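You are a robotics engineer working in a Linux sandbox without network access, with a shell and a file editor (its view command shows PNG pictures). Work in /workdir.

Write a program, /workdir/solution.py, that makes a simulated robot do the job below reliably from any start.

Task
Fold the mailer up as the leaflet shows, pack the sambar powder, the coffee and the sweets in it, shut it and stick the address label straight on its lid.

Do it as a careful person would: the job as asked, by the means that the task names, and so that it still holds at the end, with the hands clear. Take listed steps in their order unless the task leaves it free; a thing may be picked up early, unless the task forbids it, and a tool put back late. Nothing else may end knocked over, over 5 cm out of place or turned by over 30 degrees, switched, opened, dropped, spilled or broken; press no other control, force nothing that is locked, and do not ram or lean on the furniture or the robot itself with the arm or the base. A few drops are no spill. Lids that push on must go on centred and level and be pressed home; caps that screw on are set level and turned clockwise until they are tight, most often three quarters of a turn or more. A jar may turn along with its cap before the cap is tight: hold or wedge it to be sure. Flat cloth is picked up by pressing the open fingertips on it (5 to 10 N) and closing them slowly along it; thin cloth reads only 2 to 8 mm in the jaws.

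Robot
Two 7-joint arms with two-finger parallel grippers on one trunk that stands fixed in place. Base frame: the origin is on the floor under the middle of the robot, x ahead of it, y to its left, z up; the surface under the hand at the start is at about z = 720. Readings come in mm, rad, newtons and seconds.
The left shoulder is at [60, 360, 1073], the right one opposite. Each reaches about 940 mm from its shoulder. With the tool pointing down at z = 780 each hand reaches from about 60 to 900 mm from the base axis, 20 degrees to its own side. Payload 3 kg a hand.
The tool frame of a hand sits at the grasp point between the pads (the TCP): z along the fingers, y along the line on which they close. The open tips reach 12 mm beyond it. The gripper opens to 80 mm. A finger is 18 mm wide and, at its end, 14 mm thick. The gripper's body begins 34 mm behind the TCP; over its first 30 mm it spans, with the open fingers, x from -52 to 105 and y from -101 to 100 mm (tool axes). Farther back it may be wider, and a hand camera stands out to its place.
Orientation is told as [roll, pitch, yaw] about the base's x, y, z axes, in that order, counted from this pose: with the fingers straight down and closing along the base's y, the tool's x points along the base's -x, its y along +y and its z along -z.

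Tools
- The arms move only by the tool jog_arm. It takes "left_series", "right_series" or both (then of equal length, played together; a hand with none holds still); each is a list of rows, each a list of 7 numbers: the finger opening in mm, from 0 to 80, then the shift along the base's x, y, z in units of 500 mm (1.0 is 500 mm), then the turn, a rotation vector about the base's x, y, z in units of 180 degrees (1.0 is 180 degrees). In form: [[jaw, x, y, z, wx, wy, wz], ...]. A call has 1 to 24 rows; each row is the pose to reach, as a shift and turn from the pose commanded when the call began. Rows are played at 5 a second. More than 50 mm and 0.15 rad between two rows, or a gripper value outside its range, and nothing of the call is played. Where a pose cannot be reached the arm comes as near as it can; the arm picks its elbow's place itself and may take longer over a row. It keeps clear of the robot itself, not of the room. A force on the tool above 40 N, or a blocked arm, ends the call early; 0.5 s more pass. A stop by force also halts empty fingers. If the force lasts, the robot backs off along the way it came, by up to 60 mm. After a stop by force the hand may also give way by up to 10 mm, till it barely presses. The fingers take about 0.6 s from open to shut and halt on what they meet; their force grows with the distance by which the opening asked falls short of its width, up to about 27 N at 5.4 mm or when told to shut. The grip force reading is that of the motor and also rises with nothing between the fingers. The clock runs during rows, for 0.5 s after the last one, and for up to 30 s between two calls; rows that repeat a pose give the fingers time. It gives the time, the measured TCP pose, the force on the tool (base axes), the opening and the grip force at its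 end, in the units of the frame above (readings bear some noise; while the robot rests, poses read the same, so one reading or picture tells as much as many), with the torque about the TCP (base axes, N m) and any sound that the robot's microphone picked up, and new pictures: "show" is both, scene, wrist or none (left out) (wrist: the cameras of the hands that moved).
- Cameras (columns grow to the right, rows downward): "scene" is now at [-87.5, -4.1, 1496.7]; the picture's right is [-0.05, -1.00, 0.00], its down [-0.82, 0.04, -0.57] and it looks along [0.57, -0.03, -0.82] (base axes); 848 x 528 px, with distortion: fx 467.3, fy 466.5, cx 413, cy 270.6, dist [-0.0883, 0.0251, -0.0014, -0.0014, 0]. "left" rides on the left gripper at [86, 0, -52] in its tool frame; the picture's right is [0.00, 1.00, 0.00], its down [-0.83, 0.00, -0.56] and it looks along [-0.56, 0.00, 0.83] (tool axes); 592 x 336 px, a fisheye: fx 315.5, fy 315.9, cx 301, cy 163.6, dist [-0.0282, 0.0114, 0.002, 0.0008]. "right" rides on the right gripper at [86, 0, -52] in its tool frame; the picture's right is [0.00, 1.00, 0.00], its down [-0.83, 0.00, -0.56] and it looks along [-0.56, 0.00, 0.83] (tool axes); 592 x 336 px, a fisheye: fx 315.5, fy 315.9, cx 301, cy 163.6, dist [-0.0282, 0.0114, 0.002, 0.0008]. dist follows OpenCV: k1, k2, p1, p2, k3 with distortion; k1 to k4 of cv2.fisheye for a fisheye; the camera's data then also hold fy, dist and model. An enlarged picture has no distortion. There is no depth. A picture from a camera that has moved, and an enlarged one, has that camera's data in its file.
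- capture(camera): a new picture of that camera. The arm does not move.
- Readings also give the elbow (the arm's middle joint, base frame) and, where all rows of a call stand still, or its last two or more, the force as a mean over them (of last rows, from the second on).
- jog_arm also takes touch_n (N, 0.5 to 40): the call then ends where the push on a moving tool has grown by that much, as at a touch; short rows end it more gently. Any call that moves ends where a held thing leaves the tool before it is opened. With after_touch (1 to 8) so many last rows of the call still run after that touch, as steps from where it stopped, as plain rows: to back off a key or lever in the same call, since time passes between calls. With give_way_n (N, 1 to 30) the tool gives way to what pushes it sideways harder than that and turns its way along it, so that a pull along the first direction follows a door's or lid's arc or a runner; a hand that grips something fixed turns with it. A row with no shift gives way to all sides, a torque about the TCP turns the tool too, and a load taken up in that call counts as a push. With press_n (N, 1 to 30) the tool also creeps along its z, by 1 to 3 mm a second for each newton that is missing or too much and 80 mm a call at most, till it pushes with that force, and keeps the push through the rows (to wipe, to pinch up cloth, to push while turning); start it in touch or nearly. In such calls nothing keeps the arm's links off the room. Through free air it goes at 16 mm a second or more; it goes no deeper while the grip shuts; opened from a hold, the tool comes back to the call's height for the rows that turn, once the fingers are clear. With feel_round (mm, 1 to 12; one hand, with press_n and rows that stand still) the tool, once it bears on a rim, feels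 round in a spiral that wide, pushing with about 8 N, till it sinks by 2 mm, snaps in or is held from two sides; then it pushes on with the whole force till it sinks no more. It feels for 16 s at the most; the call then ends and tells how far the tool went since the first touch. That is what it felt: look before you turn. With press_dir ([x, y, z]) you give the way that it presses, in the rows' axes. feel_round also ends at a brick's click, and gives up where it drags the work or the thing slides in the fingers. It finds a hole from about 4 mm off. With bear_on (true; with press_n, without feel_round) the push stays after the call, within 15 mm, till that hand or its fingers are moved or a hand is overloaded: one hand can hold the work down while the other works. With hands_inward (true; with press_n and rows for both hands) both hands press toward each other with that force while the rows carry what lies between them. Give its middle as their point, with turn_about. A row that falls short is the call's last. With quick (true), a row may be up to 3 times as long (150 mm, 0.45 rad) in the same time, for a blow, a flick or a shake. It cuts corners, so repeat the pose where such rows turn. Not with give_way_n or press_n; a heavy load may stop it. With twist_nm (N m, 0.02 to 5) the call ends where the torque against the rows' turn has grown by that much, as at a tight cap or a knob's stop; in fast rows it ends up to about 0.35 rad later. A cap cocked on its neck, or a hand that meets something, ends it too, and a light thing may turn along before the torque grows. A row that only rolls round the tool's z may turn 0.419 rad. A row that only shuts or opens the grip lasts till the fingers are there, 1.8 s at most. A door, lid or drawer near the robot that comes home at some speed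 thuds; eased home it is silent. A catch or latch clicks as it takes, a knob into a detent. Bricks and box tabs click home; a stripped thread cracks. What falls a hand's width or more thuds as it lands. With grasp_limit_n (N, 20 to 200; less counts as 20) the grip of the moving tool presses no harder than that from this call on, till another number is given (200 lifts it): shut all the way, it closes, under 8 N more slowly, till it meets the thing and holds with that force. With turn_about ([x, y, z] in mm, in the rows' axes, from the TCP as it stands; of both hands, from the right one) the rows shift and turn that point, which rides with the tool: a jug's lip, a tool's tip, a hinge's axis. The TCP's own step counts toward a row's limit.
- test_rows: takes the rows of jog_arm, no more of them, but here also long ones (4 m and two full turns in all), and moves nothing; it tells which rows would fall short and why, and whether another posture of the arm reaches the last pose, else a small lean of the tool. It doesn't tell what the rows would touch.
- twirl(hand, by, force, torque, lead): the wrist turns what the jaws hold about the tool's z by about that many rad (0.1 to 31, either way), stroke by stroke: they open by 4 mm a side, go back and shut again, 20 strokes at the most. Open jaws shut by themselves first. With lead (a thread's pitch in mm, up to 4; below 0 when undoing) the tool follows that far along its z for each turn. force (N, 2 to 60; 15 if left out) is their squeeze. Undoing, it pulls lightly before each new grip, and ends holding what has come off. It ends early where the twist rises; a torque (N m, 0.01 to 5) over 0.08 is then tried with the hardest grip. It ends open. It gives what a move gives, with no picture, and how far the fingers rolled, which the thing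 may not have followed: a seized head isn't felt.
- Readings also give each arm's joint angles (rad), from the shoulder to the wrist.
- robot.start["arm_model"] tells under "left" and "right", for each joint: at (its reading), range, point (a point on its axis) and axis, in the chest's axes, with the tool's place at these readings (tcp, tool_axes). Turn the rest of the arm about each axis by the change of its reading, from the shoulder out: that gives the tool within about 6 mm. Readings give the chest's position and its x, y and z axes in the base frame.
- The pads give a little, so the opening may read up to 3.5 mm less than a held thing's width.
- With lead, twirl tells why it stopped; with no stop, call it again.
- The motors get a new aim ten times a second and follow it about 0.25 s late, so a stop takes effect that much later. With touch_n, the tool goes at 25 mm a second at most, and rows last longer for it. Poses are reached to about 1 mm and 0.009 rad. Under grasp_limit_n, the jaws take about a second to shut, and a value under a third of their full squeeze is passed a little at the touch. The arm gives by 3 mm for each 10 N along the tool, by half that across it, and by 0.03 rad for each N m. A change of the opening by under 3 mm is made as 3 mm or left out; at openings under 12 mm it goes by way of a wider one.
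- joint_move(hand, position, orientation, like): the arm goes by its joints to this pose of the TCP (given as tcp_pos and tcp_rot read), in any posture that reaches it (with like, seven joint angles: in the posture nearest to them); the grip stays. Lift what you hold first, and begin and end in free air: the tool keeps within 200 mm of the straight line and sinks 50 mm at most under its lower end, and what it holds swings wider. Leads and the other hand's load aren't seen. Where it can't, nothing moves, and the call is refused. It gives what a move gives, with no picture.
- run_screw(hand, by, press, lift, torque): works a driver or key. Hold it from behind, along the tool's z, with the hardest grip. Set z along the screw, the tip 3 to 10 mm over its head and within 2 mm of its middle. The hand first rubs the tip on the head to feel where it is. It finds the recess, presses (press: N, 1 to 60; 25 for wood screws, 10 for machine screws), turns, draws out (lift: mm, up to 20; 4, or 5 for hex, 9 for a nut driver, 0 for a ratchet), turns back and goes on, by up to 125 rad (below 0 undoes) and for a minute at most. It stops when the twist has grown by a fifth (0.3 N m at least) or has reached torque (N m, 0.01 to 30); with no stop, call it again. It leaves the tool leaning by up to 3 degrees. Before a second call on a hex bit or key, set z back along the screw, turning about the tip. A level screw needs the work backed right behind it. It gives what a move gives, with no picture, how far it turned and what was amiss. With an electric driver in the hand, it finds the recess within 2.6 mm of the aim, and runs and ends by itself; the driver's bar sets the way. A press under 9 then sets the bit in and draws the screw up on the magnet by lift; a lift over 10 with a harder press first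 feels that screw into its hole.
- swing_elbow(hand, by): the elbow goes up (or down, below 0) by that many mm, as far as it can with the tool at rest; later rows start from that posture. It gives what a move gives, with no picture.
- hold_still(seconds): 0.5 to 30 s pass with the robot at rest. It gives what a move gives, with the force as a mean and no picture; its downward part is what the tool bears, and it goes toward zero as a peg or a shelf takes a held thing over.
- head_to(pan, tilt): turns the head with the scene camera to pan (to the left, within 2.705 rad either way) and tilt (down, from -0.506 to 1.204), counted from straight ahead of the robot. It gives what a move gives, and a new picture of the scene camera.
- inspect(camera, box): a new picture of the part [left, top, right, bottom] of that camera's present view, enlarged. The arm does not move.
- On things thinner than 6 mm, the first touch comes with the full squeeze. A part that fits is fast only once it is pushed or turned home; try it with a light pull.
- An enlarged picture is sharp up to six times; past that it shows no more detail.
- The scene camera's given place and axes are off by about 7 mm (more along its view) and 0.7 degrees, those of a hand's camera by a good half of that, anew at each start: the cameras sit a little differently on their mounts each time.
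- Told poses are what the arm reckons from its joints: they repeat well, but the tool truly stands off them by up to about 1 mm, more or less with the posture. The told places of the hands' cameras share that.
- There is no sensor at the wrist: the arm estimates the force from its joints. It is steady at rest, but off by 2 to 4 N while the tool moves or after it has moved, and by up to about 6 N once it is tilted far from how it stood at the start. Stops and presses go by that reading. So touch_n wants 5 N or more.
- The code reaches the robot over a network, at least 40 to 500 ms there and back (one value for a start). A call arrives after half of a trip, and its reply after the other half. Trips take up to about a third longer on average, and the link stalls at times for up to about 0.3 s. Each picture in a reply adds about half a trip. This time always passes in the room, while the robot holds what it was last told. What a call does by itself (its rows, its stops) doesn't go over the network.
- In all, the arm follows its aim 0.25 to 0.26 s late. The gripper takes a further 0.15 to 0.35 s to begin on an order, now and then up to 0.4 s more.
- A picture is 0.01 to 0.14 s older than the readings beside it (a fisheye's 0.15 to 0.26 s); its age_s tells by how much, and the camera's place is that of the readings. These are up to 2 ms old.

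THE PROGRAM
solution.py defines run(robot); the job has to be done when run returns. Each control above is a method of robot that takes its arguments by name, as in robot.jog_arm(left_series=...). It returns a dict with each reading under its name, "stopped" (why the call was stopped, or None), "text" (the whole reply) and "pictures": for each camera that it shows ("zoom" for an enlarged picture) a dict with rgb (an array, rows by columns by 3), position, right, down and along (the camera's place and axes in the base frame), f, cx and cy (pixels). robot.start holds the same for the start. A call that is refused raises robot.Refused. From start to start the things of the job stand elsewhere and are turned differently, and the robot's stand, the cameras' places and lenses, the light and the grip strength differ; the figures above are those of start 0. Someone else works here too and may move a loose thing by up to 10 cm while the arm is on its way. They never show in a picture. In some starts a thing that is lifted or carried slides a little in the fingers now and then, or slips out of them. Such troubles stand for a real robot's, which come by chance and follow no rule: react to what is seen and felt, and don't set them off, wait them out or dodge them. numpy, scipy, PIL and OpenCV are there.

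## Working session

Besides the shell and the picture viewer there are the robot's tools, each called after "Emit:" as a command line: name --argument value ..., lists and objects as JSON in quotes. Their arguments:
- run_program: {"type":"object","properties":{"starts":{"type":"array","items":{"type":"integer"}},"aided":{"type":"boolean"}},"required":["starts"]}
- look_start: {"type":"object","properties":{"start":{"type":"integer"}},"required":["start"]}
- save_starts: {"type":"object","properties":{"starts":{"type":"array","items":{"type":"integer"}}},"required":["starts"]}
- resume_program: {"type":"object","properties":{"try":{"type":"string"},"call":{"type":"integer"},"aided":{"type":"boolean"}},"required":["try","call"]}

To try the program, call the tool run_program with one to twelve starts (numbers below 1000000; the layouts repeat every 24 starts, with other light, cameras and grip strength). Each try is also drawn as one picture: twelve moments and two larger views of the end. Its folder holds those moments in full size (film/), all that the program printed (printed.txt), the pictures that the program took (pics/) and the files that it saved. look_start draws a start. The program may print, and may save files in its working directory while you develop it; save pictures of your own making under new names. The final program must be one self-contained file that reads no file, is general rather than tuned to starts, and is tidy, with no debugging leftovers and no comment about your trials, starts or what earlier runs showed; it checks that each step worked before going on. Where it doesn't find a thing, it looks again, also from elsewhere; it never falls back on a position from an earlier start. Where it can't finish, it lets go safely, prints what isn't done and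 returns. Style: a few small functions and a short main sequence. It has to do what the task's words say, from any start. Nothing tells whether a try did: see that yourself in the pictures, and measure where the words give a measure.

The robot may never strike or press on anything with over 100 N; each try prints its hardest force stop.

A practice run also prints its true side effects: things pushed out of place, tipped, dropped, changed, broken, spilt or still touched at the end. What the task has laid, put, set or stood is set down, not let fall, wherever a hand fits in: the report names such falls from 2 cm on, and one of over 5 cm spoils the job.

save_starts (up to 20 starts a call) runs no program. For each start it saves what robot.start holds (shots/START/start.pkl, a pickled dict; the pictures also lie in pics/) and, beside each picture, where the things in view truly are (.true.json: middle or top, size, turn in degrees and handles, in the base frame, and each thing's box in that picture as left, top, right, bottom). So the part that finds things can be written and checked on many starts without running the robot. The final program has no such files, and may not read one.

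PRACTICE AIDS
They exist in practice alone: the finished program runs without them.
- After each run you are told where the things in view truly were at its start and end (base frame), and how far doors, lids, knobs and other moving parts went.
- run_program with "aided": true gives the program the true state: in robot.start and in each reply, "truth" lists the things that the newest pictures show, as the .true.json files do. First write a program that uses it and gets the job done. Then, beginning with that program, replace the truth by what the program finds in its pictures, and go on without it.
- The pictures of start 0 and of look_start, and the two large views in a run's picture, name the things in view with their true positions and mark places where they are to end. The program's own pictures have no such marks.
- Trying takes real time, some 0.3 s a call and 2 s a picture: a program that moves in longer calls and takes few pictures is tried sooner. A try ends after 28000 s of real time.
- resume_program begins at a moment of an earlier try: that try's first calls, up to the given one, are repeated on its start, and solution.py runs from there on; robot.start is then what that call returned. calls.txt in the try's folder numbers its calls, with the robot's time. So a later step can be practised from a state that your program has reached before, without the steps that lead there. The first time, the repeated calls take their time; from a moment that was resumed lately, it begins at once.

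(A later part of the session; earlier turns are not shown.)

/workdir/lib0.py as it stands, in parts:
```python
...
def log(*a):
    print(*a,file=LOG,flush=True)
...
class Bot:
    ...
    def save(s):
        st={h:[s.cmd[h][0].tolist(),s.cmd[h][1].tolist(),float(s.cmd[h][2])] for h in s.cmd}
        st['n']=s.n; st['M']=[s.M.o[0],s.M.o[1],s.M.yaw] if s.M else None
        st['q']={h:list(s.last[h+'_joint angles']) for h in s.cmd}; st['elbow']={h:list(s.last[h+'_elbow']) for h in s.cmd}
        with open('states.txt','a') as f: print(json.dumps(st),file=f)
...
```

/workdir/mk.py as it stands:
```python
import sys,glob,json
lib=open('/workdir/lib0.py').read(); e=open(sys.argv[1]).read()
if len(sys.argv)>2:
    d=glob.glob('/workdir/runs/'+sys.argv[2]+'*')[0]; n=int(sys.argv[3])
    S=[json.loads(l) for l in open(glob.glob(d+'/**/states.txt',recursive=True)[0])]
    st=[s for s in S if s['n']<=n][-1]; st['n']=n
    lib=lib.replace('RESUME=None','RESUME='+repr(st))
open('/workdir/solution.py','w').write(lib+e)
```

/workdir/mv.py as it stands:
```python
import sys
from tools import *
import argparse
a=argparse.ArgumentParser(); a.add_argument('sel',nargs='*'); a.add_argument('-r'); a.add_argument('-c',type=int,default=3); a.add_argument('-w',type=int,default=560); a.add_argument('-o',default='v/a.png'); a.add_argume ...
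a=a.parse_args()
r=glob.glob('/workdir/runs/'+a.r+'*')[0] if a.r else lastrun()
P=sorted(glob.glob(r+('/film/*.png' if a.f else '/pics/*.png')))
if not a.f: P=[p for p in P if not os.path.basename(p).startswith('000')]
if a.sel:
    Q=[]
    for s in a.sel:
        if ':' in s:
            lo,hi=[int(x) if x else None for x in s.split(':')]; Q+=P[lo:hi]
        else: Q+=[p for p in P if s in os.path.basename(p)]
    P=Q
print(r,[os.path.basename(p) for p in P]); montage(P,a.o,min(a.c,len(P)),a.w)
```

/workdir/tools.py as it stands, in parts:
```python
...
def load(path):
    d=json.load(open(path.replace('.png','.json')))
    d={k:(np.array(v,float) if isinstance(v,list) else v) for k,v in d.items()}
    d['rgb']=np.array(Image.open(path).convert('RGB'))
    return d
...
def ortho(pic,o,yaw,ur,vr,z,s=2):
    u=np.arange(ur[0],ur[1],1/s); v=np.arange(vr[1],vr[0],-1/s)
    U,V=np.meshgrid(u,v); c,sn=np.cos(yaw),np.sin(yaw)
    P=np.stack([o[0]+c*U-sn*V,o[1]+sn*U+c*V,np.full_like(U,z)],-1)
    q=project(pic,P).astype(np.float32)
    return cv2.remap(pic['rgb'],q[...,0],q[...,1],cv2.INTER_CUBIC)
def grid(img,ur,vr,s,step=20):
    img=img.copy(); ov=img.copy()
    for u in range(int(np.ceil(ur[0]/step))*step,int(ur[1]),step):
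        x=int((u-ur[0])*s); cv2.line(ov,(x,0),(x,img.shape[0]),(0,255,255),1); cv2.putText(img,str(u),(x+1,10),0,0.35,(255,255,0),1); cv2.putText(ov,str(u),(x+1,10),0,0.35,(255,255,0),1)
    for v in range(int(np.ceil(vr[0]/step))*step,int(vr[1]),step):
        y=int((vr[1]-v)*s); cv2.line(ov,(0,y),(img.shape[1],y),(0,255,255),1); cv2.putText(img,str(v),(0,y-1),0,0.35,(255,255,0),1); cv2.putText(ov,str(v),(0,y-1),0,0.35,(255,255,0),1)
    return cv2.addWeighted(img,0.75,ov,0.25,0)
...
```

View /workdir/v/a.png

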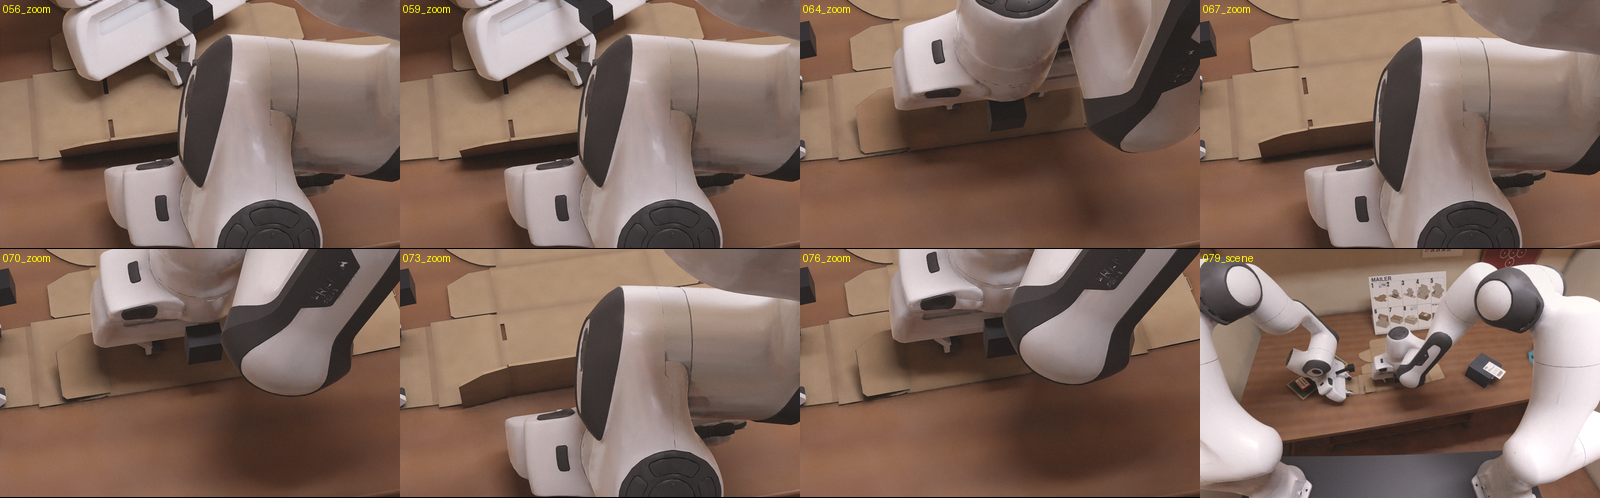

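```bash
cd /workdir
python3 -c "
from tools import *
ims=[]
for i in range(12):
    p=load(f'shots/{i}/pics/000_scene.png')
    ur=(-700,700);vr=(100,1000)
    ims.append(grid(ortho(p,(0,0),np.radians(-90),ur,vr,720,0.4),ur,vr,0.4,100))
Image.fromarray(np.vstack([np.hstack(ims[k*3:k*3+3]) for k in range(4)])).save('v/a.png')
"
```

```text
(no output)
```

View /workdir/v/a.png

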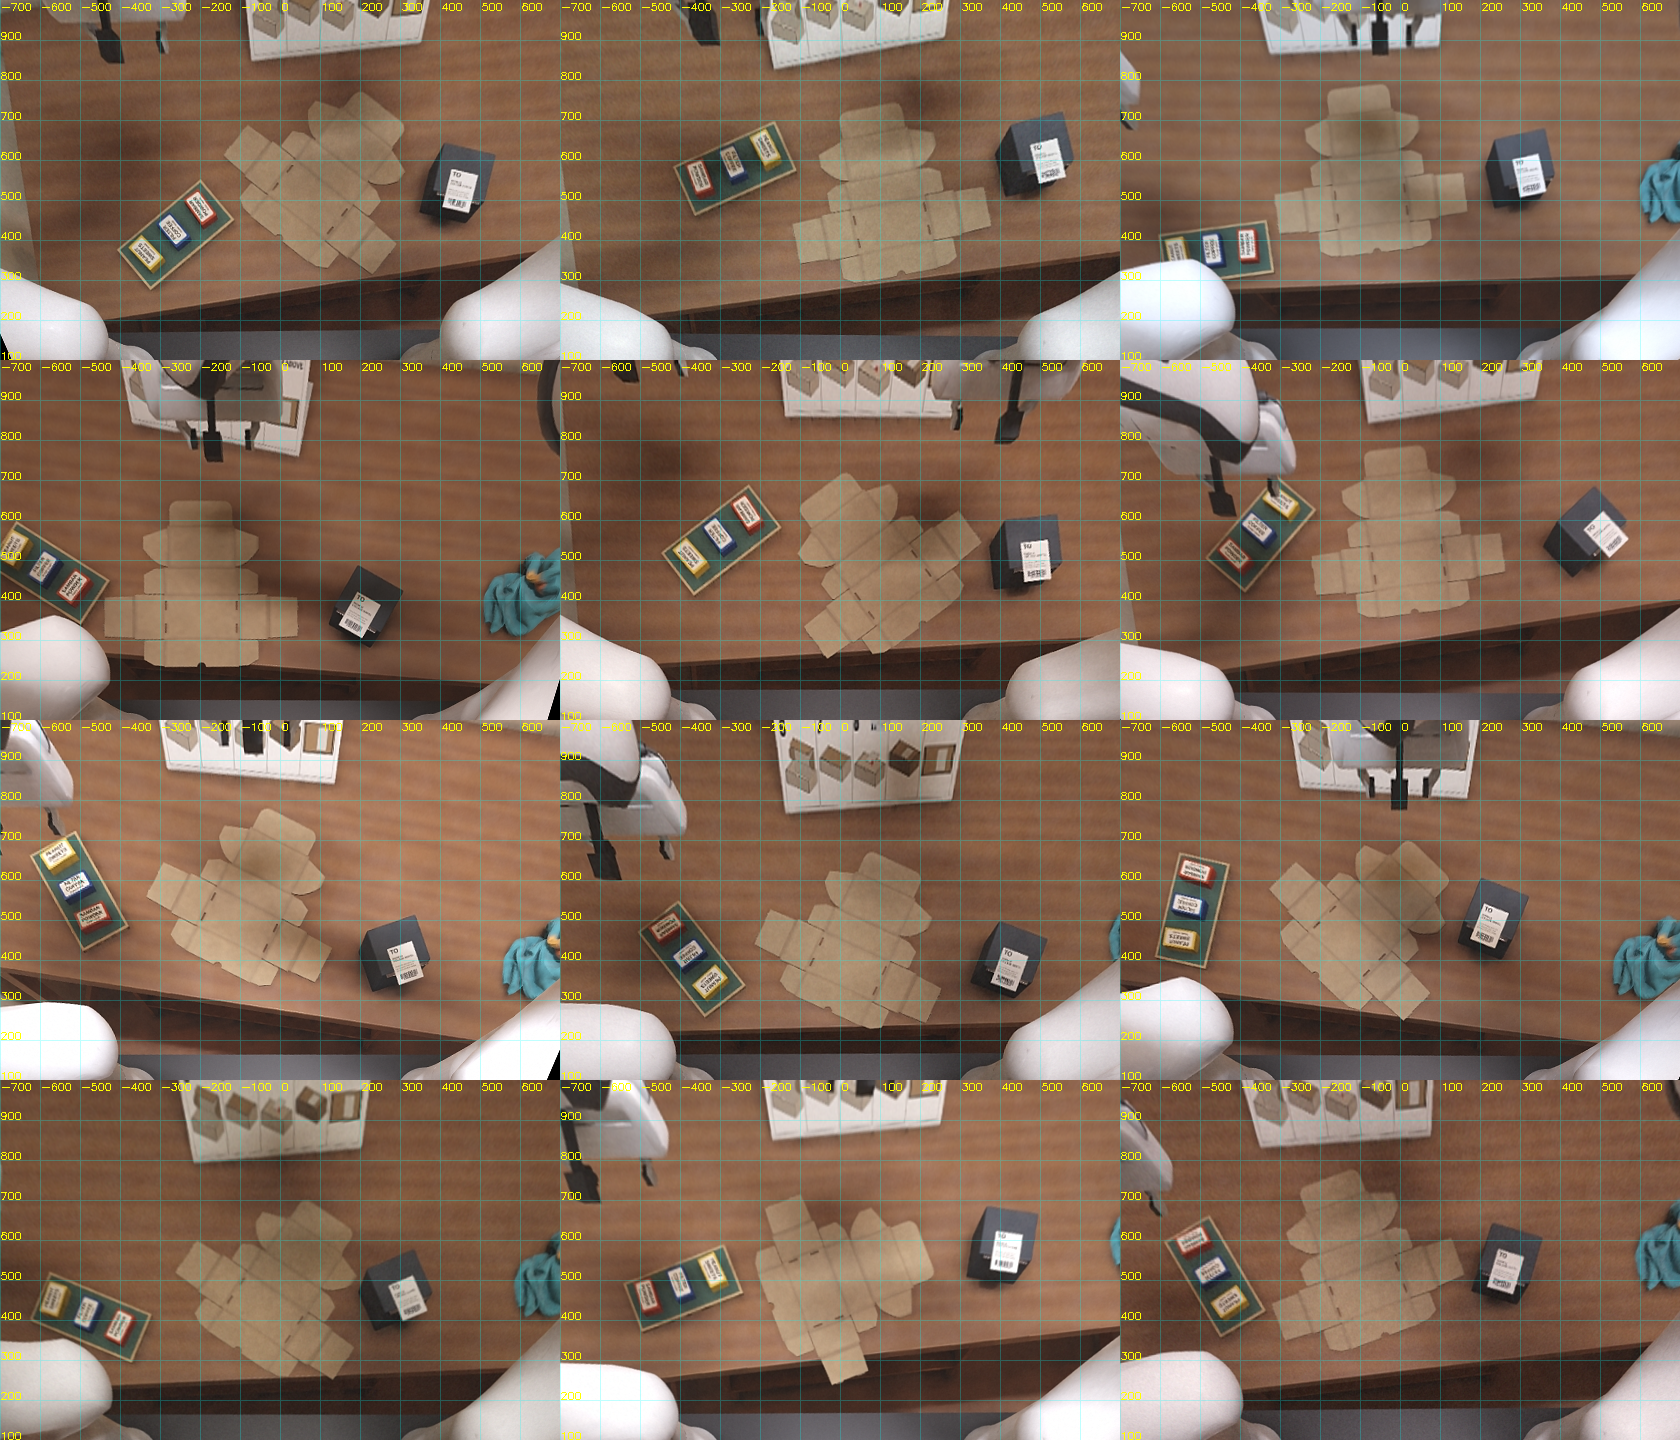

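```bash
cd /workdir && ls && cat lib0.py && cat mk.py lg mv.py
```

```text
e1.py
e2.py
e3.py
lg
lib0.py
log.txt
mk.py
mv.py
pics
runs
shots
solution.py
start0
tools.py
v
import numpy as np, json, cv2
from scipy.spatial.transform import Rotation as Rot
RESUME=None
LOG=open('log.txt','w')
def log(*a):
    print(*a,file=LOG,flush=True)
DOWN=np.diag([-1.,1.,-1.])
def unit(a):
    a=np.asarray(a,float); return a/np.linalg.norm(a)
def axes(z,x):
    z=unit(z); x=np.asarray(x,float); x=unit(x-z*(x@z)); return np.column_stack([x,np.cross(z,x),z])
def rot(axis,deg): return Rot.from_rotvec(unit(axis)*np.radians(deg)).as_matrix()
def split(h,p,R):
    """swing vector and twist (unwrapped into the wrist's range) of a tool orientation"""
    z=R[:,2]; c=np.cross([0,0,-1.],z); n=np.linalg.norm(c)
    sw=c/n*np.arctan2(n,-z[2]) if n>1e-9 else np.zeros(3)
    Q=Rot.from_rotvec(-sw).as_matrix()@R@DOWN
    sg=1 if h=='left' else -1
    w=p-207*z
    mid=np.arctan2(w[1]-360*sg,w[0]-60)-sg*np.pi/4
    return np.r_[sw,(np.arctan2(Q[1,0],Q[0,0])-mid+np.pi)%(2*np.pi)-np.pi+mid]
def join(a): return (Rot.from_rotvec(a[:3])*Rot.from_rotvec([0,0,a[3]])).as_matrix()@DOWN
class Frame:
    def __init__(s,x,y,yaw,z=720.):
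        s.o=np.array([x,y,z],float); s.yaw=yaw; s.R=rot([0,0,1],yaw)
    def p(s,*q): return s.o+s.R@np.array(q if len(q)==3 else q[0],float)
    def inv(s,p): return s.R.T@(np.asarray(p,float)-s.o)
class Bot:
    def __init__(s,robot):
        s.r=robot; s.last=robot.start; s.cmd={}; s.n=0; s.M=None; s.verbose=True; s.parts={}
        for h in('left','right'):
            s.sync(h); s.cmd[h][2]=float(np.clip(s.last[h+'_finger_gap'],0,80))
        s.states={}
        if RESUME:
            s.n=RESUME['n']
            for h in('left','right'): s.cmd[h]=[np.array(RESUME[h][0]),np.array(RESUME[h][1]),RESUME[h][2]]
            if RESUME.get('M'): s.M=Frame(*RESUME['M'])
    def save(s):
        st={h:[s.cmd[h][0].tolist(),s.cmd[h][1].tolist(),float(s.cmd[h][2])] for h in s.cmd}
        st['n']=s.n; st['M']=[s.M.o[0],s.M.o[1],s.M.yaw] if s.M else None
        st['q']={h:list(s.last[h+'_joint angles']) for h in s.cmd}; st['elbow']={h:list(s.last[h+'_elbow']) for h in s.cmd}
        with open('states.txt','a') as f: print(json.dumps(st),file=f)
    def pose(s,h):
        return np.array(s.last[h+'_tcp_pos'],float),Rot.from_euler('xyz',s.last[h+'_tcp_rot']).as_matrix()@DOWN
    def sync(s,h):
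        p,R=s.pose(h); j=s.cmd[h][2] if h in s.cmd else 80; s.cmd[h]=[p,R,j]
    def note(s,r):
        s.n+=1
        if 'left_tcp_pos' in r: s.last=r
        for t in r.get('truth') or []: s.parts[t['name']]=t
        return r
    def rep(s,tag,hands=('left','right')):
        o=f"[{s.n}] {tag}: t={s.last['t']}"
        for h in hands:
            p,R=s.pose(h); f=np.array(s.last[h+'_force'])
            e=p-s.cmd[h][0]
            if s.M: p=s.M.inv(p); f=s.M.R.T@f; e=s.M.R.T@e
            ea=np.degrees(Rot.from_matrix(R@s.cmd[h][1].T).magnitude())
            fm=lambda a,n=0:' '.join(f'{x:.{n}f}' for x in a)
            o+=f" |{h[0]} p({fm(p)}) e({fm(e,1)}) F({fm(f,1)}) g{s.last[h+'_finger_gap']:.1f}"
        if s.last.get('stopped'): o+=' STOP '+str(s.last['stopped']).split(';')[0].replace('stopped in ','').replace('the force on the tool ','')[:90]
        std=('stopped in','stops so far','t:','left_','right_','left joints','right joints','chest','head')
        extra=[l for l in s.last['text'].split('\n') if not l.startswith(std)]
        if extra: o+=' || '+' / '.join(extra).replace('hand out of reach, approached as far as the arm can','SHORT')[:200]
        log(o)
    def go(s,left=None,right=None,step=40.,turn=0.14,tag='',strict=True,**kw):
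        """left/right: lists of (p,R,jaw) waypoints, None entries keep the value; equal length if both"""
        paths={h:(w if isinstance(w,list) else [w]) for h,w in(('left',left),('right',right)) if w is not None}
        n=max(len(w) for w in paths.values())
        cur={h:list(s.cmd[h]) for h in paths}; rows={h:[] for h in paths}
        for i in range(n):
            tgt={}; k=1; ends={}
            for h,w in paths.items():
                t=list(w[min(i,len(w)-1)])+[None]*3
                t=[cur[h][j] if t[j] is None else t[j] for j in range(3)]; t[0]=np.asarray(t[0],float); tgt[h]=t
                a=Rot.from_matrix(t[1]@cur[h][1].T).magnitude()
                ends[h]=None
                if a>0.8:
                    ends[h]=(split(h,*cur[h][:2]),split(h,*t[:2])); d=ends[h][1]-ends[h][0]
                    a=np.hypot(np.linalg.norm(d[:3]),d[3])*1.0+0.35*min(np.linalg.norm(d[:3]),abs(d[3]))
                k=max(k,int(np.ceil(np.linalg.norm(t[0]-cur[h][0])/step-1e-6)),int(np.ceil(a/turn-1e-6)))
            for h,t in tgt.items():
                rv=Rot.from_matrix(t[1]@cur[h][1].T).as_rotvec()
                for j in range(1,k+1):
                    f=j/k
                    rows[h].append([cur[h][0]+f*(t[0]-cur[h][0]),Rot.from_rotvec(rv*f).as_matrix()@cur[h][1] if ends[h] is None else join(ends[h][0]*(1-f)+ends[h][1]*f),cur[h][2]+f*(t[2]-cur[h][2])])
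                cur[h]=t
        N=len(next(iter(rows.values()))); per=int(np.ceil(N/np.ceil(N/21)))
        show=kw.pop('show',None)
        for a in range(0,N,per):
            args={}
            for h in rows:
                p0,R0,_=s.cmd[h]
                args[h+'_series']=[[float(np.clip(j,0,80)),*map(float,(p-p0)/500),*map(float,Rot.from_matrix(R@R0.T).as_rotvec()/np.pi)] for p,R,j in rows[h][a:a+per]]
            if show and a+per>=N: args['show']=show
            r=s.note(s.r.jog_arm(**args,**kw))
            for h in rows:
                s.cmd[h]=list(rows[h][a:a+per][-1])
            if r['stopped'] or 'out of reach' in r['text']:
                for h in rows: s.sync(h)
                s.save(); break
            s.save()
        if s.verbose and (tag or r["stopped"] or "out of reach" in r["text"]): s.rep(tag)
        if strict and ('out of reach' in r['text'] or 'passed its limit' in str(r['stopped'])):
            s.shot(); raise SystemExit
        return r
    def zoom(s,P,half=60,cam='scene'):
        if not hasattr(s,'cam'):
            s.cam=s.r.start['pictures'].get('scene') or s.shot()['pictures']['scene']
        pic=s.cam
        d=np.asarray(P,float)-pic['position']; z=d@pic['along']
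        c=np.array([pic['f']*(d@pic['right'])/z+pic['cx'],pic['f']*(d@pic['down'])/z+pic['cy']])
        box=[max(0,c[0]-half*1.6),max(0,c[1]-half),min(848,c[0]+half*1.6),min(528,c[1]+half)]
        r=s.note(s.r.inspect(camera=cam,box=[int(b) for b in box])); s.angles(r); return r
    def shot(s,cam='scene'):
        r=s.note(s.r.capture(camera=cam)); s.angles(r); return r
    def angles(s,r):
        s.save()
        T=r.get('truth') or []
        ab=lambda n:''.join(w[0] for w in n.split()[1:]).upper() if len(n.split())>2 and 'tuck' not in n else n.split()[1]
        o=sorted(f"{ab(t['name'])}={t['now']:.0f}" for t in T if 'now' in t and (abs(t['now'])>0.6 or ab(t['name']) in getattr(s,'watch',())))
        o+=[f"{t['name']} {t['centre']} yaw {t['yaw']} tilt {t['tilt']}" for t in T if t['name'] in('mailer',)]
        log(f'   [{s.n}] truth:',', '.join(o))
def truth_frame(r):
    t=[t for t in r['truth'] if t['name']=='mailer'][0]
    return Frame(t['centre'][0],t['centre'][1],t['yaw'])
class Ex(Bot):
    """experiment helpers in the mailer frame"""
    def T(s,u,v,z,R,j=0,off=(0,0,12.4)):
        R=s.M.R@R
        return (s.M.p(u,v,z)-R@np.array(off,float),R,j)
    def peek(s,u=0,v=0,half=60): return s.zoom(s.M.p(u,v,30),half)

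def lean(d,a,roll=0):
    """tool whose top leans by a degrees toward the horizontal direction d, camera on the other side"""
    d=unit([d[0],d[1],0]); t=np.radians(a); up=np.array([0,0,1.])
    return axes(-np.sin(t)*d-np.cos(t)*up,-np.cos(t)*d+np.sin(t)*up)@rot([1,0,0],roll)
def tips(j):
    return np.array([[x,s*(j/2+y),12.4] for x in(-9,9) for s in(-1,1) for y in(0,13.5)])
def low(R,j):
    """tool-frame offset straight below the tip centre, at the height of the lowest tip corner"""
    c=np.array([0,0,12.4]); z=((tips(j)-c)@R.T)[:,2].min()
    return c+R.T@np.array([0,0,z])

def run(robot):
    try: main(robot)
    except SystemExit: print('aborted')
import sys,glob,json
lib=open('/workdir/lib0.py').read(); e=open(sys.argv[1]).read()
if len(sys.argv)>2:
    d=glob.glob('/workdir/runs/'+sys.argv[2]+'*')[0]; n=int(sys.argv[3])
    S=[json.loads(l) for l in open(glob.glob(d+'/**/states.txt',recursive=True)[0])]
    st=[s for s in S if s['n']<=n][-1]; st['n']=n
    lib=lib.replace('RESUME=None','RESUME='+repr(st))
open('/workdir/solution.py','w').write(lib+e)
#!/bin/bash
d=$(ls -dt /workdir/runs/* | head -1); f=$(find $d -name log.txt | head -1); cat $f
import sys
from tools import *
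import argparse
a=argparse.ArgumentParser(); a.add_argument('sel',nargs='*'); a.add_argument('-r'); a.add_argument('-c',type=int,default=3); a.add_argument('-w',type=int,default=560); a.add_argument('-o',default='v/a.png'); a.add_argument('-f',action='store_true')
a=a.parse_args()
r=glob.glob('/workdir/runs/'+a.r+'*')[0] if a.r else lastrun()
P=sorted(glob.glob(r+('/film/*.png' if a.f else '/pics/*.png')))
if not a.f: P=[p for p in P if not os.path.basename(p).startswith('000')]
if a.sel:
    Q=[]
    for s in a.sel:
        if ':' in s:
            lo,hi=[int(x) if x else None for x in s.split(':')]; Q+=P[lo:hi]
        else: Q+=[p for p in P if s in os.path.basename(p)]
    P=Q
print(r,[os.path.basename(p) for p in P]); montage(P,a.o,min(a.c,len(P)),a.w)
```

```bash
cd /workdir && cat e2.py; echo ------; cat e3.py; echo ------; cat tools.py; ls shots/5 shots/5/pics; ls runs 2>/dev/null | head -30
```

```text
def main(robot):
    b=Ex(robot); M=b.M=truth_frame(robot.start); T=b.T; b.watch=['FW']
    RL=lean([-0.5,1],35); oL=low(RL,0)
    R0=lean([0,-1],0); J=70; A=(9,35,12.4)
    Rz=lambda a:rot([0,0,1],a)
    b.go(left=T(20,150,40,RL,0,oL),right=T(35,-135,60,Rz(4)@R0,J,A))
    b.go(left=T(20,150,5,RL,0,oL),right=T(35,-128,4,Rz(4)@R0,J,A),step=15)
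    b.go(left=T(20,150,-7,RL,0,oL),right=T(35,-128,0,Rz(4)@R0,J,A),step=1.2)
    b.go(right=T(35,-116,0,Rz(4)@R0,J,A),step=2,tag='push')
    b.go(right=T(35,-114,21,Rz(4)@lean([0,-1],0,-14),J,A),step=3,turn=0.08,tag='roll')
    b.peek(0,-60,60)
    b.go(right=T(35,-111,30,Rz(4)@lean([0,-1],45,-14),J,A),step=3,turn=0.08,tag='pitch')
    b.peek(0,-60,60)
    b.go(right=T(35,-114,30,Rz(-1)@lean([0,-1],45,-14),J,A),step=2,turn=0.05,tag='yaw')
    b.peek(0,-60,60)
    B=(9,-41,12.4-18)
    pB=M.inv(b.cmd['right'][0]+b.cmd['right'][1]@B); log(pB)
    b.go(right=T(*pB,Rz(-4)@lean([0,-1],45,-14),J,B),turn=0.05)
    b.go(right=T(*pB,Rz(-4)@lean([0,-1],45,0),J,B),turn=0.05)
    b.go(right=T(*pB,lean([0,-1],45,0),J,B),turn=0.05,tag='under')
    b.peek(0,-60,60)
    if b.parts['mailer']['tilt']<2: return
    RL=lean([-0.5,1],42); oL=low(RL,0)
    b.go(left=[T(20,150,30,RL,0,oL),T(0,35,30,RL,0,oL),T(0,35,15,RL,0,oL)],step=15)
    b.go(left=T(0,35,-3,RL,0,oL),step=1.5,tag='press')
    r=b.peek(0,-60,60)
    M=b.M=truth_frame(r)
    E=(9,0,12.4); R=lean([0,-1],45)
    def arc(a,r=52): 
        t=np.radians(a); return T(0,-54-r*np.cos(t)-1.5*np.sin(t),1.5+r*np.sin(t)-1.5*np.cos(t),R,J,E)
    log(M.inv(b.cmd['right'][0]+b.cmd['right'][1]@E))
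    for top in (45,70,90,110):
        b.go(right=[arc(a) for a in range(25,top+1,5)],tag=f'fold {top}')
        b.peek(0,-60,60)
        b.go(right=[arc(a) for a in range(top,24,-5)],tag='back')
        b.peek(0,-60,60)
------
def main(robot):
    b=Ex(robot); T=b.T; b.watch=['FW']; b.n=34
    M=b.M=truth_frame(robot.start)
    b.cmd['left'][0]=b.cmd['left'][0]-M.R@np.array([0.2,3.8,5.9])
    J=70;E=(9,0,12.4)
    def arc(a,r=52,l=45): 
        t=np.radians(a); return T(0,-54-r*np.cos(t)-1.5*np.sin(t),1.5+r*np.sin(t)-1.5*np.cos(t),lean([0,-1],l),J,E)
    def cycle(top,wait=0,l=45):
        b.go(right=[arc(a,l=min(45,45-(a-90)*0.5)) for a in range(40,top+1,5)],tag=f'fold {top}',strict=False)
        b.peek(0,-60,60)
        if wait: b.note(robot.hold_still(seconds=wait)); b.rep('held')
        b.go(right=[arc(a,l=min(45,45-(a-90)*0.5)) for a in range(top,39,-10)])
        b.peek(0,-60,60)
    cycle(110); cycle(110,20)
    b.note(robot.hold_still(seconds=30)); b.peek(0,-60,60)
    RL=lean([-1,0],40); oL=low(RL,0)
    b.go(left=[(b.cmd['left'][0]+[0,0,40],None,None),T(-200,0,60,RL,0,oL),T(-200,0,6,RL,70,oL)],step=20)
    b.go(left=T(-200,0,-6,RL,70,oL),step=1.5,tag='press')
    cycle(140); cycle(160); cycle(175)
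------
import numpy as np, json, cv2, glob, os
from PIL import Image
def load(path):
    d=json.load(open(path.replace('.png','.json')))
    d={k:(np.array(v,float) if isinstance(v,list) else v) for k,v in d.items()}
    d['rgb']=np.array(Image.open(path).convert('RGB'))
    return d
def project(pic,P):
    P=np.asarray(P,float)-pic['position']
    x,y,z=P@pic['right'],P@pic['down'],P@pic['along']
    z=np.maximum(z,1e-6)
    x,y=x/z,y/z
    m=pic.get('model')
    if m=='fisheye':
        r=np.hypot(x,y)+1e-12; t=np.arctan(r); k=pic['dist']
        s=t*(1+k[0]*t**2+k[1]*t**4+k[2]*t**6+k[3]*t**8)/r
        x,y=x*s,y*s
    elif m is not None and 'dist' in pic:
        k1,k2,p1,p2,k3=pic['dist']; r2=x*x+y*y; s=1+k1*r2+k2*r2**2+k3*r2**3
        x,y=x*s+2*p1*x*y+p2*(r2+2*x*x), y*s+p1*(r2+2*y*y)+2*p2*x*y
    return np.stack([pic['f']*x+pic['cx'],pic.get('fy',pic['f'])*y+pic['cy']],-1)
def ortho(pic,o,yaw,ur,vr,z,s=2):
    u=np.arange(ur[0],ur[1],1/s); v=np.arange(vr[1],vr[0],-1/s)
    U,V=np.meshgrid(u,v); c,sn=np.cos(yaw),np.sin(yaw)
    P=np.stack([o[0]+c*U-sn*V,o[1]+sn*U+c*V,np.full_like(U,z)],-1)
    q=project(pic,P).astype(np.float32)
    return cv2.remap(pic['rgb'],q[...,0],q[...,1],cv2.INTER_CUBIC)
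def grid(img,ur,vr,s,step=20):
    img=img.copy(); ov=img.copy()
    for u in range(int(np.ceil(ur[0]/step))*step,int(ur[1]),step):
        x=int((u-ur[0])*s); cv2.line(ov,(x,0),(x,img.shape[0]),(0,255,255),1); cv2.putText(img,str(u),(x+1,10),0,0.35,(255,255,0),1); cv2.putText(ov,str(u),(x+1,10),0,0.35,(255,255,0),1)
    for v in range(int(np.ceil(vr[0]/step))*step,int(vr[1]),step):
        y=int((vr[1]-v)*s); cv2.line(ov,(0,y),(img.shape[1],y),(0,255,255),1); cv2.putText(img,str(v),(0,y-1),0,0.35,(255,255,0),1); cv2.putText(ov,str(v),(0,y-1),0,0.35,(255,255,0),1)
    return cv2.addWeighted(img,0.75,ov,0.25,0)
def lastrun():
    return sorted(glob.glob('/workdir/runs/*'),key=os.path.getmtime)[-1]
def montage(paths,out,cols=2,w=None):
    ims=[Image.open(p).convert('RGB') for p in paths]
    from PIL import ImageDraw
    if w: ims=[i.resize((w,int(i.height*w/i.width)),Image.LANCZOS) for i in ims]
    W=max(i.width for i in ims);H=max(i.height for i in ims)
    rows=(len(ims)+cols-1)//cols
    m=Image.new('RGB',(W*cols,H*rows))
    for k,i in enumerate(ims):
        ImageDraw.Draw(i).text((3,3),os.path.basename(paths[k])[:-4],fill=(255,255,0))
        m.paste(i,((k%cols)*W,(k//cols)*H))
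    m.save(out)
shots/5:
pics
start.pkl

shots/5/pics:
000_left.json
000_left.png
000_left.true.json
000_right.json
000_right.png
000_right.true.json
000_scene.json
000_scene.png
000_scene.true.json
002_start0
003_start5
004_start5
005_start5
006_start5
007_start5
008_start5
009_start5
010_start5
011_start5
012_start5
013_start5
014_start5
015_start5
```

View /workdir/shots/5/pics/000_scene.png

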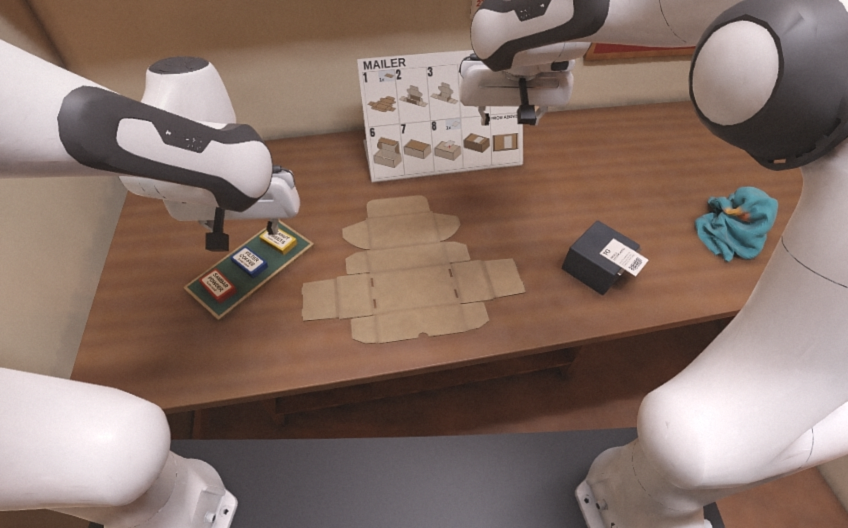

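```bash
cd /workdir && ls v; python3 -c "
import json
d=json.load(open('shots/5/pics/000_scene.true.json'))
for t in d: print(t)
"; cat runs/015_start5/*/log.txt 2>/dev/null || find runs/015_start5 -name log.txt | xargs cat; ls runs/015_start5 runs/002_start0/pics
```

```text
a.png
b.png
m0.png
m1.png
time_s
things
[35] fold 110: t=58.8 |l p(-5 26 18) e(0.2 3.8 5.9) F(-0.7 3.8 12.3) g0.0 |r p(0 -52 57) e(0.3 0.1 0.7) F(1.5 -6.0 1.6) g70.0
   [36] truth: FW=110, mailer [509.0, -22.0, 721.0] yaw -82.0 tilt 0
   [37] truth: FW=110, mailer [509.0, -22.0, 721.0] yaw -82.0 tilt 0
   [39] truth: FW=58, mailer [509.0, -22.0, 721.0] yaw -82.0 tilt 0
[40] fold 110: t=65.5 |l p(-5 26 18) e(0.2 3.8 5.9) F(0.2 3.9 11.7) g0.0 |r p(0 -52 57) e(0.0 0.4 0.7) F(0.3 -3.3 1.4) g70.0
   [41] truth: FW=110, mailer [509.0, -22.0, 721.0] yaw -82.0 tilt 0
[42] held: t=86.4 |l p(-5 26 18) e(0.2 3.7 5.9) F(-0.2 3.9 11.8) g0.0 |r p(-0 -52 56) e(-0.0 0.2 0.5) F(0.8 -3.1 1.2) g70.0
   [44] truth: FW=64, mailer [509.0, -22.0, 721.0] yaw -82.0 tilt 0
   [46] truth: FW=64, mailer [509.0, -22.0, 721.0] yaw -82.0 tilt 0
[48] press: t=126.2 |l p(-209 -0 18) e(-0.7 -0.2 8.5) F(1.3 -3.6 28.9) g69.5 |r p(-0 -109 37) e(-0.2 0.7 0.7) F(1.0 -1.8 1.4) g70.0
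[49] fold 140: t=131.0 |l p(-209 0 18) e(-0.7 0.0 8.5) F(1.1 -2.8 28.1) g69.5 |r p(-0 -29 47) e(-0.3 -0.9 2.2) F(0.5 -4.9 3.7) g69.9
   [50] truth: FW=138, LFE=-3, RFE=-3, mailer [509.0, -22.0, 721.0] yaw -82.0 tilt 0
   [52] truth: FW=73, LFE=-1, RFE=-1, mailer [509.0, -22.0, 722.0] yaw -82.0 tilt 0
[54] fold 160: t=141.2 |l p(-209 1 18) e(-1.1 1.3 8.5) F(1.9 1.1 25.8) g69.5 |r p(-0 -19 42) e(-0.4 -2.2 10.8) F(6.2 -15.5 24.7) g69.0
   [55] truth: FW=145, LFE=-14, RFE=-14, mailer [515.0, -20.0, 721.0] yaw -81.0 tilt 0
   [57] truth: FW=80, LFE=-6, RFE=-6, mailer [515.0, -20.0, 722.0] yaw -81.0 tilt 0
[59] fold 175: t=152.1 |l p(-210 3 18) e(-1.8 2.7 9.0) F(2.5 2.5 2.8) g69.7 |r p(-1 -15 42) e(0.0 0.0 0.0) F(1.9 -2.5 6.4) g69.9 STOP row 14 (right hand): passed its limit at 55 N (the readings are from after the stop)
   [60] truth: FW=144, LFE=-16, RFE=-16, mailer [521.0, -18.0, 721.0] yaw -80.0 tilt 0
[61] : t=153.3 |l p(-210 3 18) e(-2.0 2.6 8.9) F(1.8 2.0 3.3) g69.5 |r p(-1 -12 42) e(0.0 0.0 0.0) F(1.3 -3.3 6.5) g69.9 STOP row 2 (right hand): passed its limit at 53 N (the readings are from after the stop)
   [62] truth: FW=144, LFE=-17, RFE=-17, mailer [524.0, -18.0, 721.0] yaw -79.0 tilt 0
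runs/002_start0/pics:
000_left.json
000_left.png
000_right.json
000_right.png
000_scene.json
000_scene.png
001_scene.json
001_scene.png
002_zoom.json
002_zoom.png
003_zoom.json
003_zoom.png
004_zoom.json
004_zoom.png
005_zoom.json
005_zoom.png
006_zoom.json
006_zoom.png
007_zoom.json
007_zoom.png
008_zoom.json
008_zoom.png
009_zoom.json
009_zoom.png

runs/015_start5:
calls.txt
film
film.png
log.txt
pics
printed.txt
solution.py
states.txt
```

```bash
cd /workdir && python3 -c "
import json
d=json.load(open('shots/5/pics/000_scene.true.json'))
for t in d['things']: print(t)
"; python3 mv.py -r 002 2:6 -w 848 -c 2
```

```text
{'name': 'mailer', 'centre': [489.0, -22.0, 721.0], 'size': [186.0, 108.0, 3.0], 'yaw': -83.0, 'tilt': 0, 'foot_top_z': [720.0, 723.0], 'box': [368, 263, 462, 315]}
{'name': 'sambar powder', 'centre': [494.0, 397.0, 738.0], 'size': [76.0, 44.0, 18.0], 'yaw': -135.0, 'tilt': 0, 'foot_top_z': [729.0, 747.0], 'box': [198, 268, 238, 304]}
{'name': 'mailer inside', 'top': [493.0, -22.0, 723.0], 'size': [142.0, 81.0], 'yaw': -83.0}
{'name': 'coffee', 'centre': [558.0, 342.0, 738.0], 'size': [76.0, 44.0, 18.0], 'yaw': -131.0, 'tilt': 0, 'foot_top_z': [729.0, 747.0], 'box': [230, 246, 268, 279]}
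{'name': 'sweets', 'centre': [623.0, 287.0, 738.0], 'size': [76.0, 44.0, 18.0], 'yaw': -127.0, 'tilt': 0, 'foot_top_z': [729.0, 747.0], 'box': [259, 229, 298, 255]}
{'name': 'address label', 'centre': [505.0, -467.0, 795.0], 'size': [60.0, 85.0, 0.0], 'yaw': -46.0, 'tilt': 0, 'foot_top_z': [794.0, 796.0], 'box': [600, 238, 649, 276]}
{'name': 'mailer left inner wall', 'centre': [464.0, 179.0, 721.0], 'handles': [[460.0, 205.0, 721.0]], 'moves': 'turns', 'axis': [0.99, 0.13, 0.0], 'pivot': [468.0, 145.0, 721.0], 'now': 0.0, 'shut_open': [90.0, 0.0], 'box': [301, 279, 336, 322]}
{'name': 'mailer left wall top', 'centre': [468.0, 142.0, 721.0], 'moves': 'turns', 'axis': [0.99, 0.13, 0.0], 'pivot': [469.0, 139.0, 721.0], 'now': 0.0, 'shut_open': [90.0, 0.0], 'box': [333, 279, 339, 318]}
{'name': 'parcel goods board', 'centre': [558.0, 342.0, 724.0], 'size': [130.0, 270.0, 9.0], 'yaw': -131.0, 'tilt': 0, 'foot_top_z': [720.0, 729.0], 'box': [183, 220, 315, 322]}
{'name': 'mailer left outer wall', 'centre': [473.0, 105.0, 721.0], 'moves': 'turns', 'axis': [0.99, 0.13, 0.0], 'pivot': [478.0, 70.0, 721.0], 'now': -0.0, 'shut_open': [90.0, 0.0], 'box': [336, 273, 373, 320]}
{'name': 'mailer left front ear', 'centre': [389.0, 80.0, 721.0], 'handles': [[390.0, 98.0, 721.0]], 'moves': 'turns', 'axis': [0.99, 0.13, 0.0], 'pivot': [389.0, 55.0, 721.0], 'now': -0.0, 'shut_open': [90.0, 0.0], 'box': [351, 316, 378, 344]}
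{'name': 'mailer left back ear', 'centre': [561.0, 102.0, 721.0], 'handles': [[555.0, 119.0, 721.0]], 'moves': 'turns', 'axis': [0.99, 0.13, 0.0], 'pivot': [567.0, 78.0, 721.0], 'now': 0.0, 'shut_open': [90.0, 0.0], 'box': [345, 251, 370, 275]}
{'name': 'mailer right lid wing', 'centre': [677.0, -107.0, 721.0], 'handles': [[690.0, -132.0, 721.0]], 'moves': 'turns', 'axis': [-0.99, -0.13, 0.0], 'pivot': [672.0, -82.0, 721.0], 'now': 0.0, 'shut_open': [90.0, 0.0], 'box': [433, 213, 461, 242]}
{'name': 'mailer right back ear', 'centre': [590.0, -124.0, 721.0], 'handles': [[589.0, -143.0, 721.0]], 'moves': 'turns', 'axis': [-0.99, -0.13, 0.0], 'pivot': [589.0, -100.0, 721.0], 'now': 0.0, 'shut_open': [90.0, 0.0], 'box': [444, 242, 470, 263]}
{'name': 'mailer right inner wall', 'centre': [515.0, -224.0, 721.0], 'handles': [[518.0, -250.0, 721.0]], 'moves': 'turns', 'axis': [-0.99, -0.13, 0.0], 'pivot': [511.0, -190.0, 721.0], 'now': 0.0, 'shut_open': [90.0, 0.0], 'box': [484, 258, 526, 298]}
{'name': 'mailer right wall top', 'centre': [510.0, -187.0, 721.0], 'moves': 'turns', 'axis': [-0.99, -0.13, 0.0], 'pivot': [510.0, -183.0, 721.0], 'now': 0.0, 'shut_open': [90.0, 0.0], 'box': [482, 261, 496, 299]}
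/workdir/runs/002_start0 ['003_zoom.png', '004_zoom.png', '005_zoom.png', '006_zoom.png']
```

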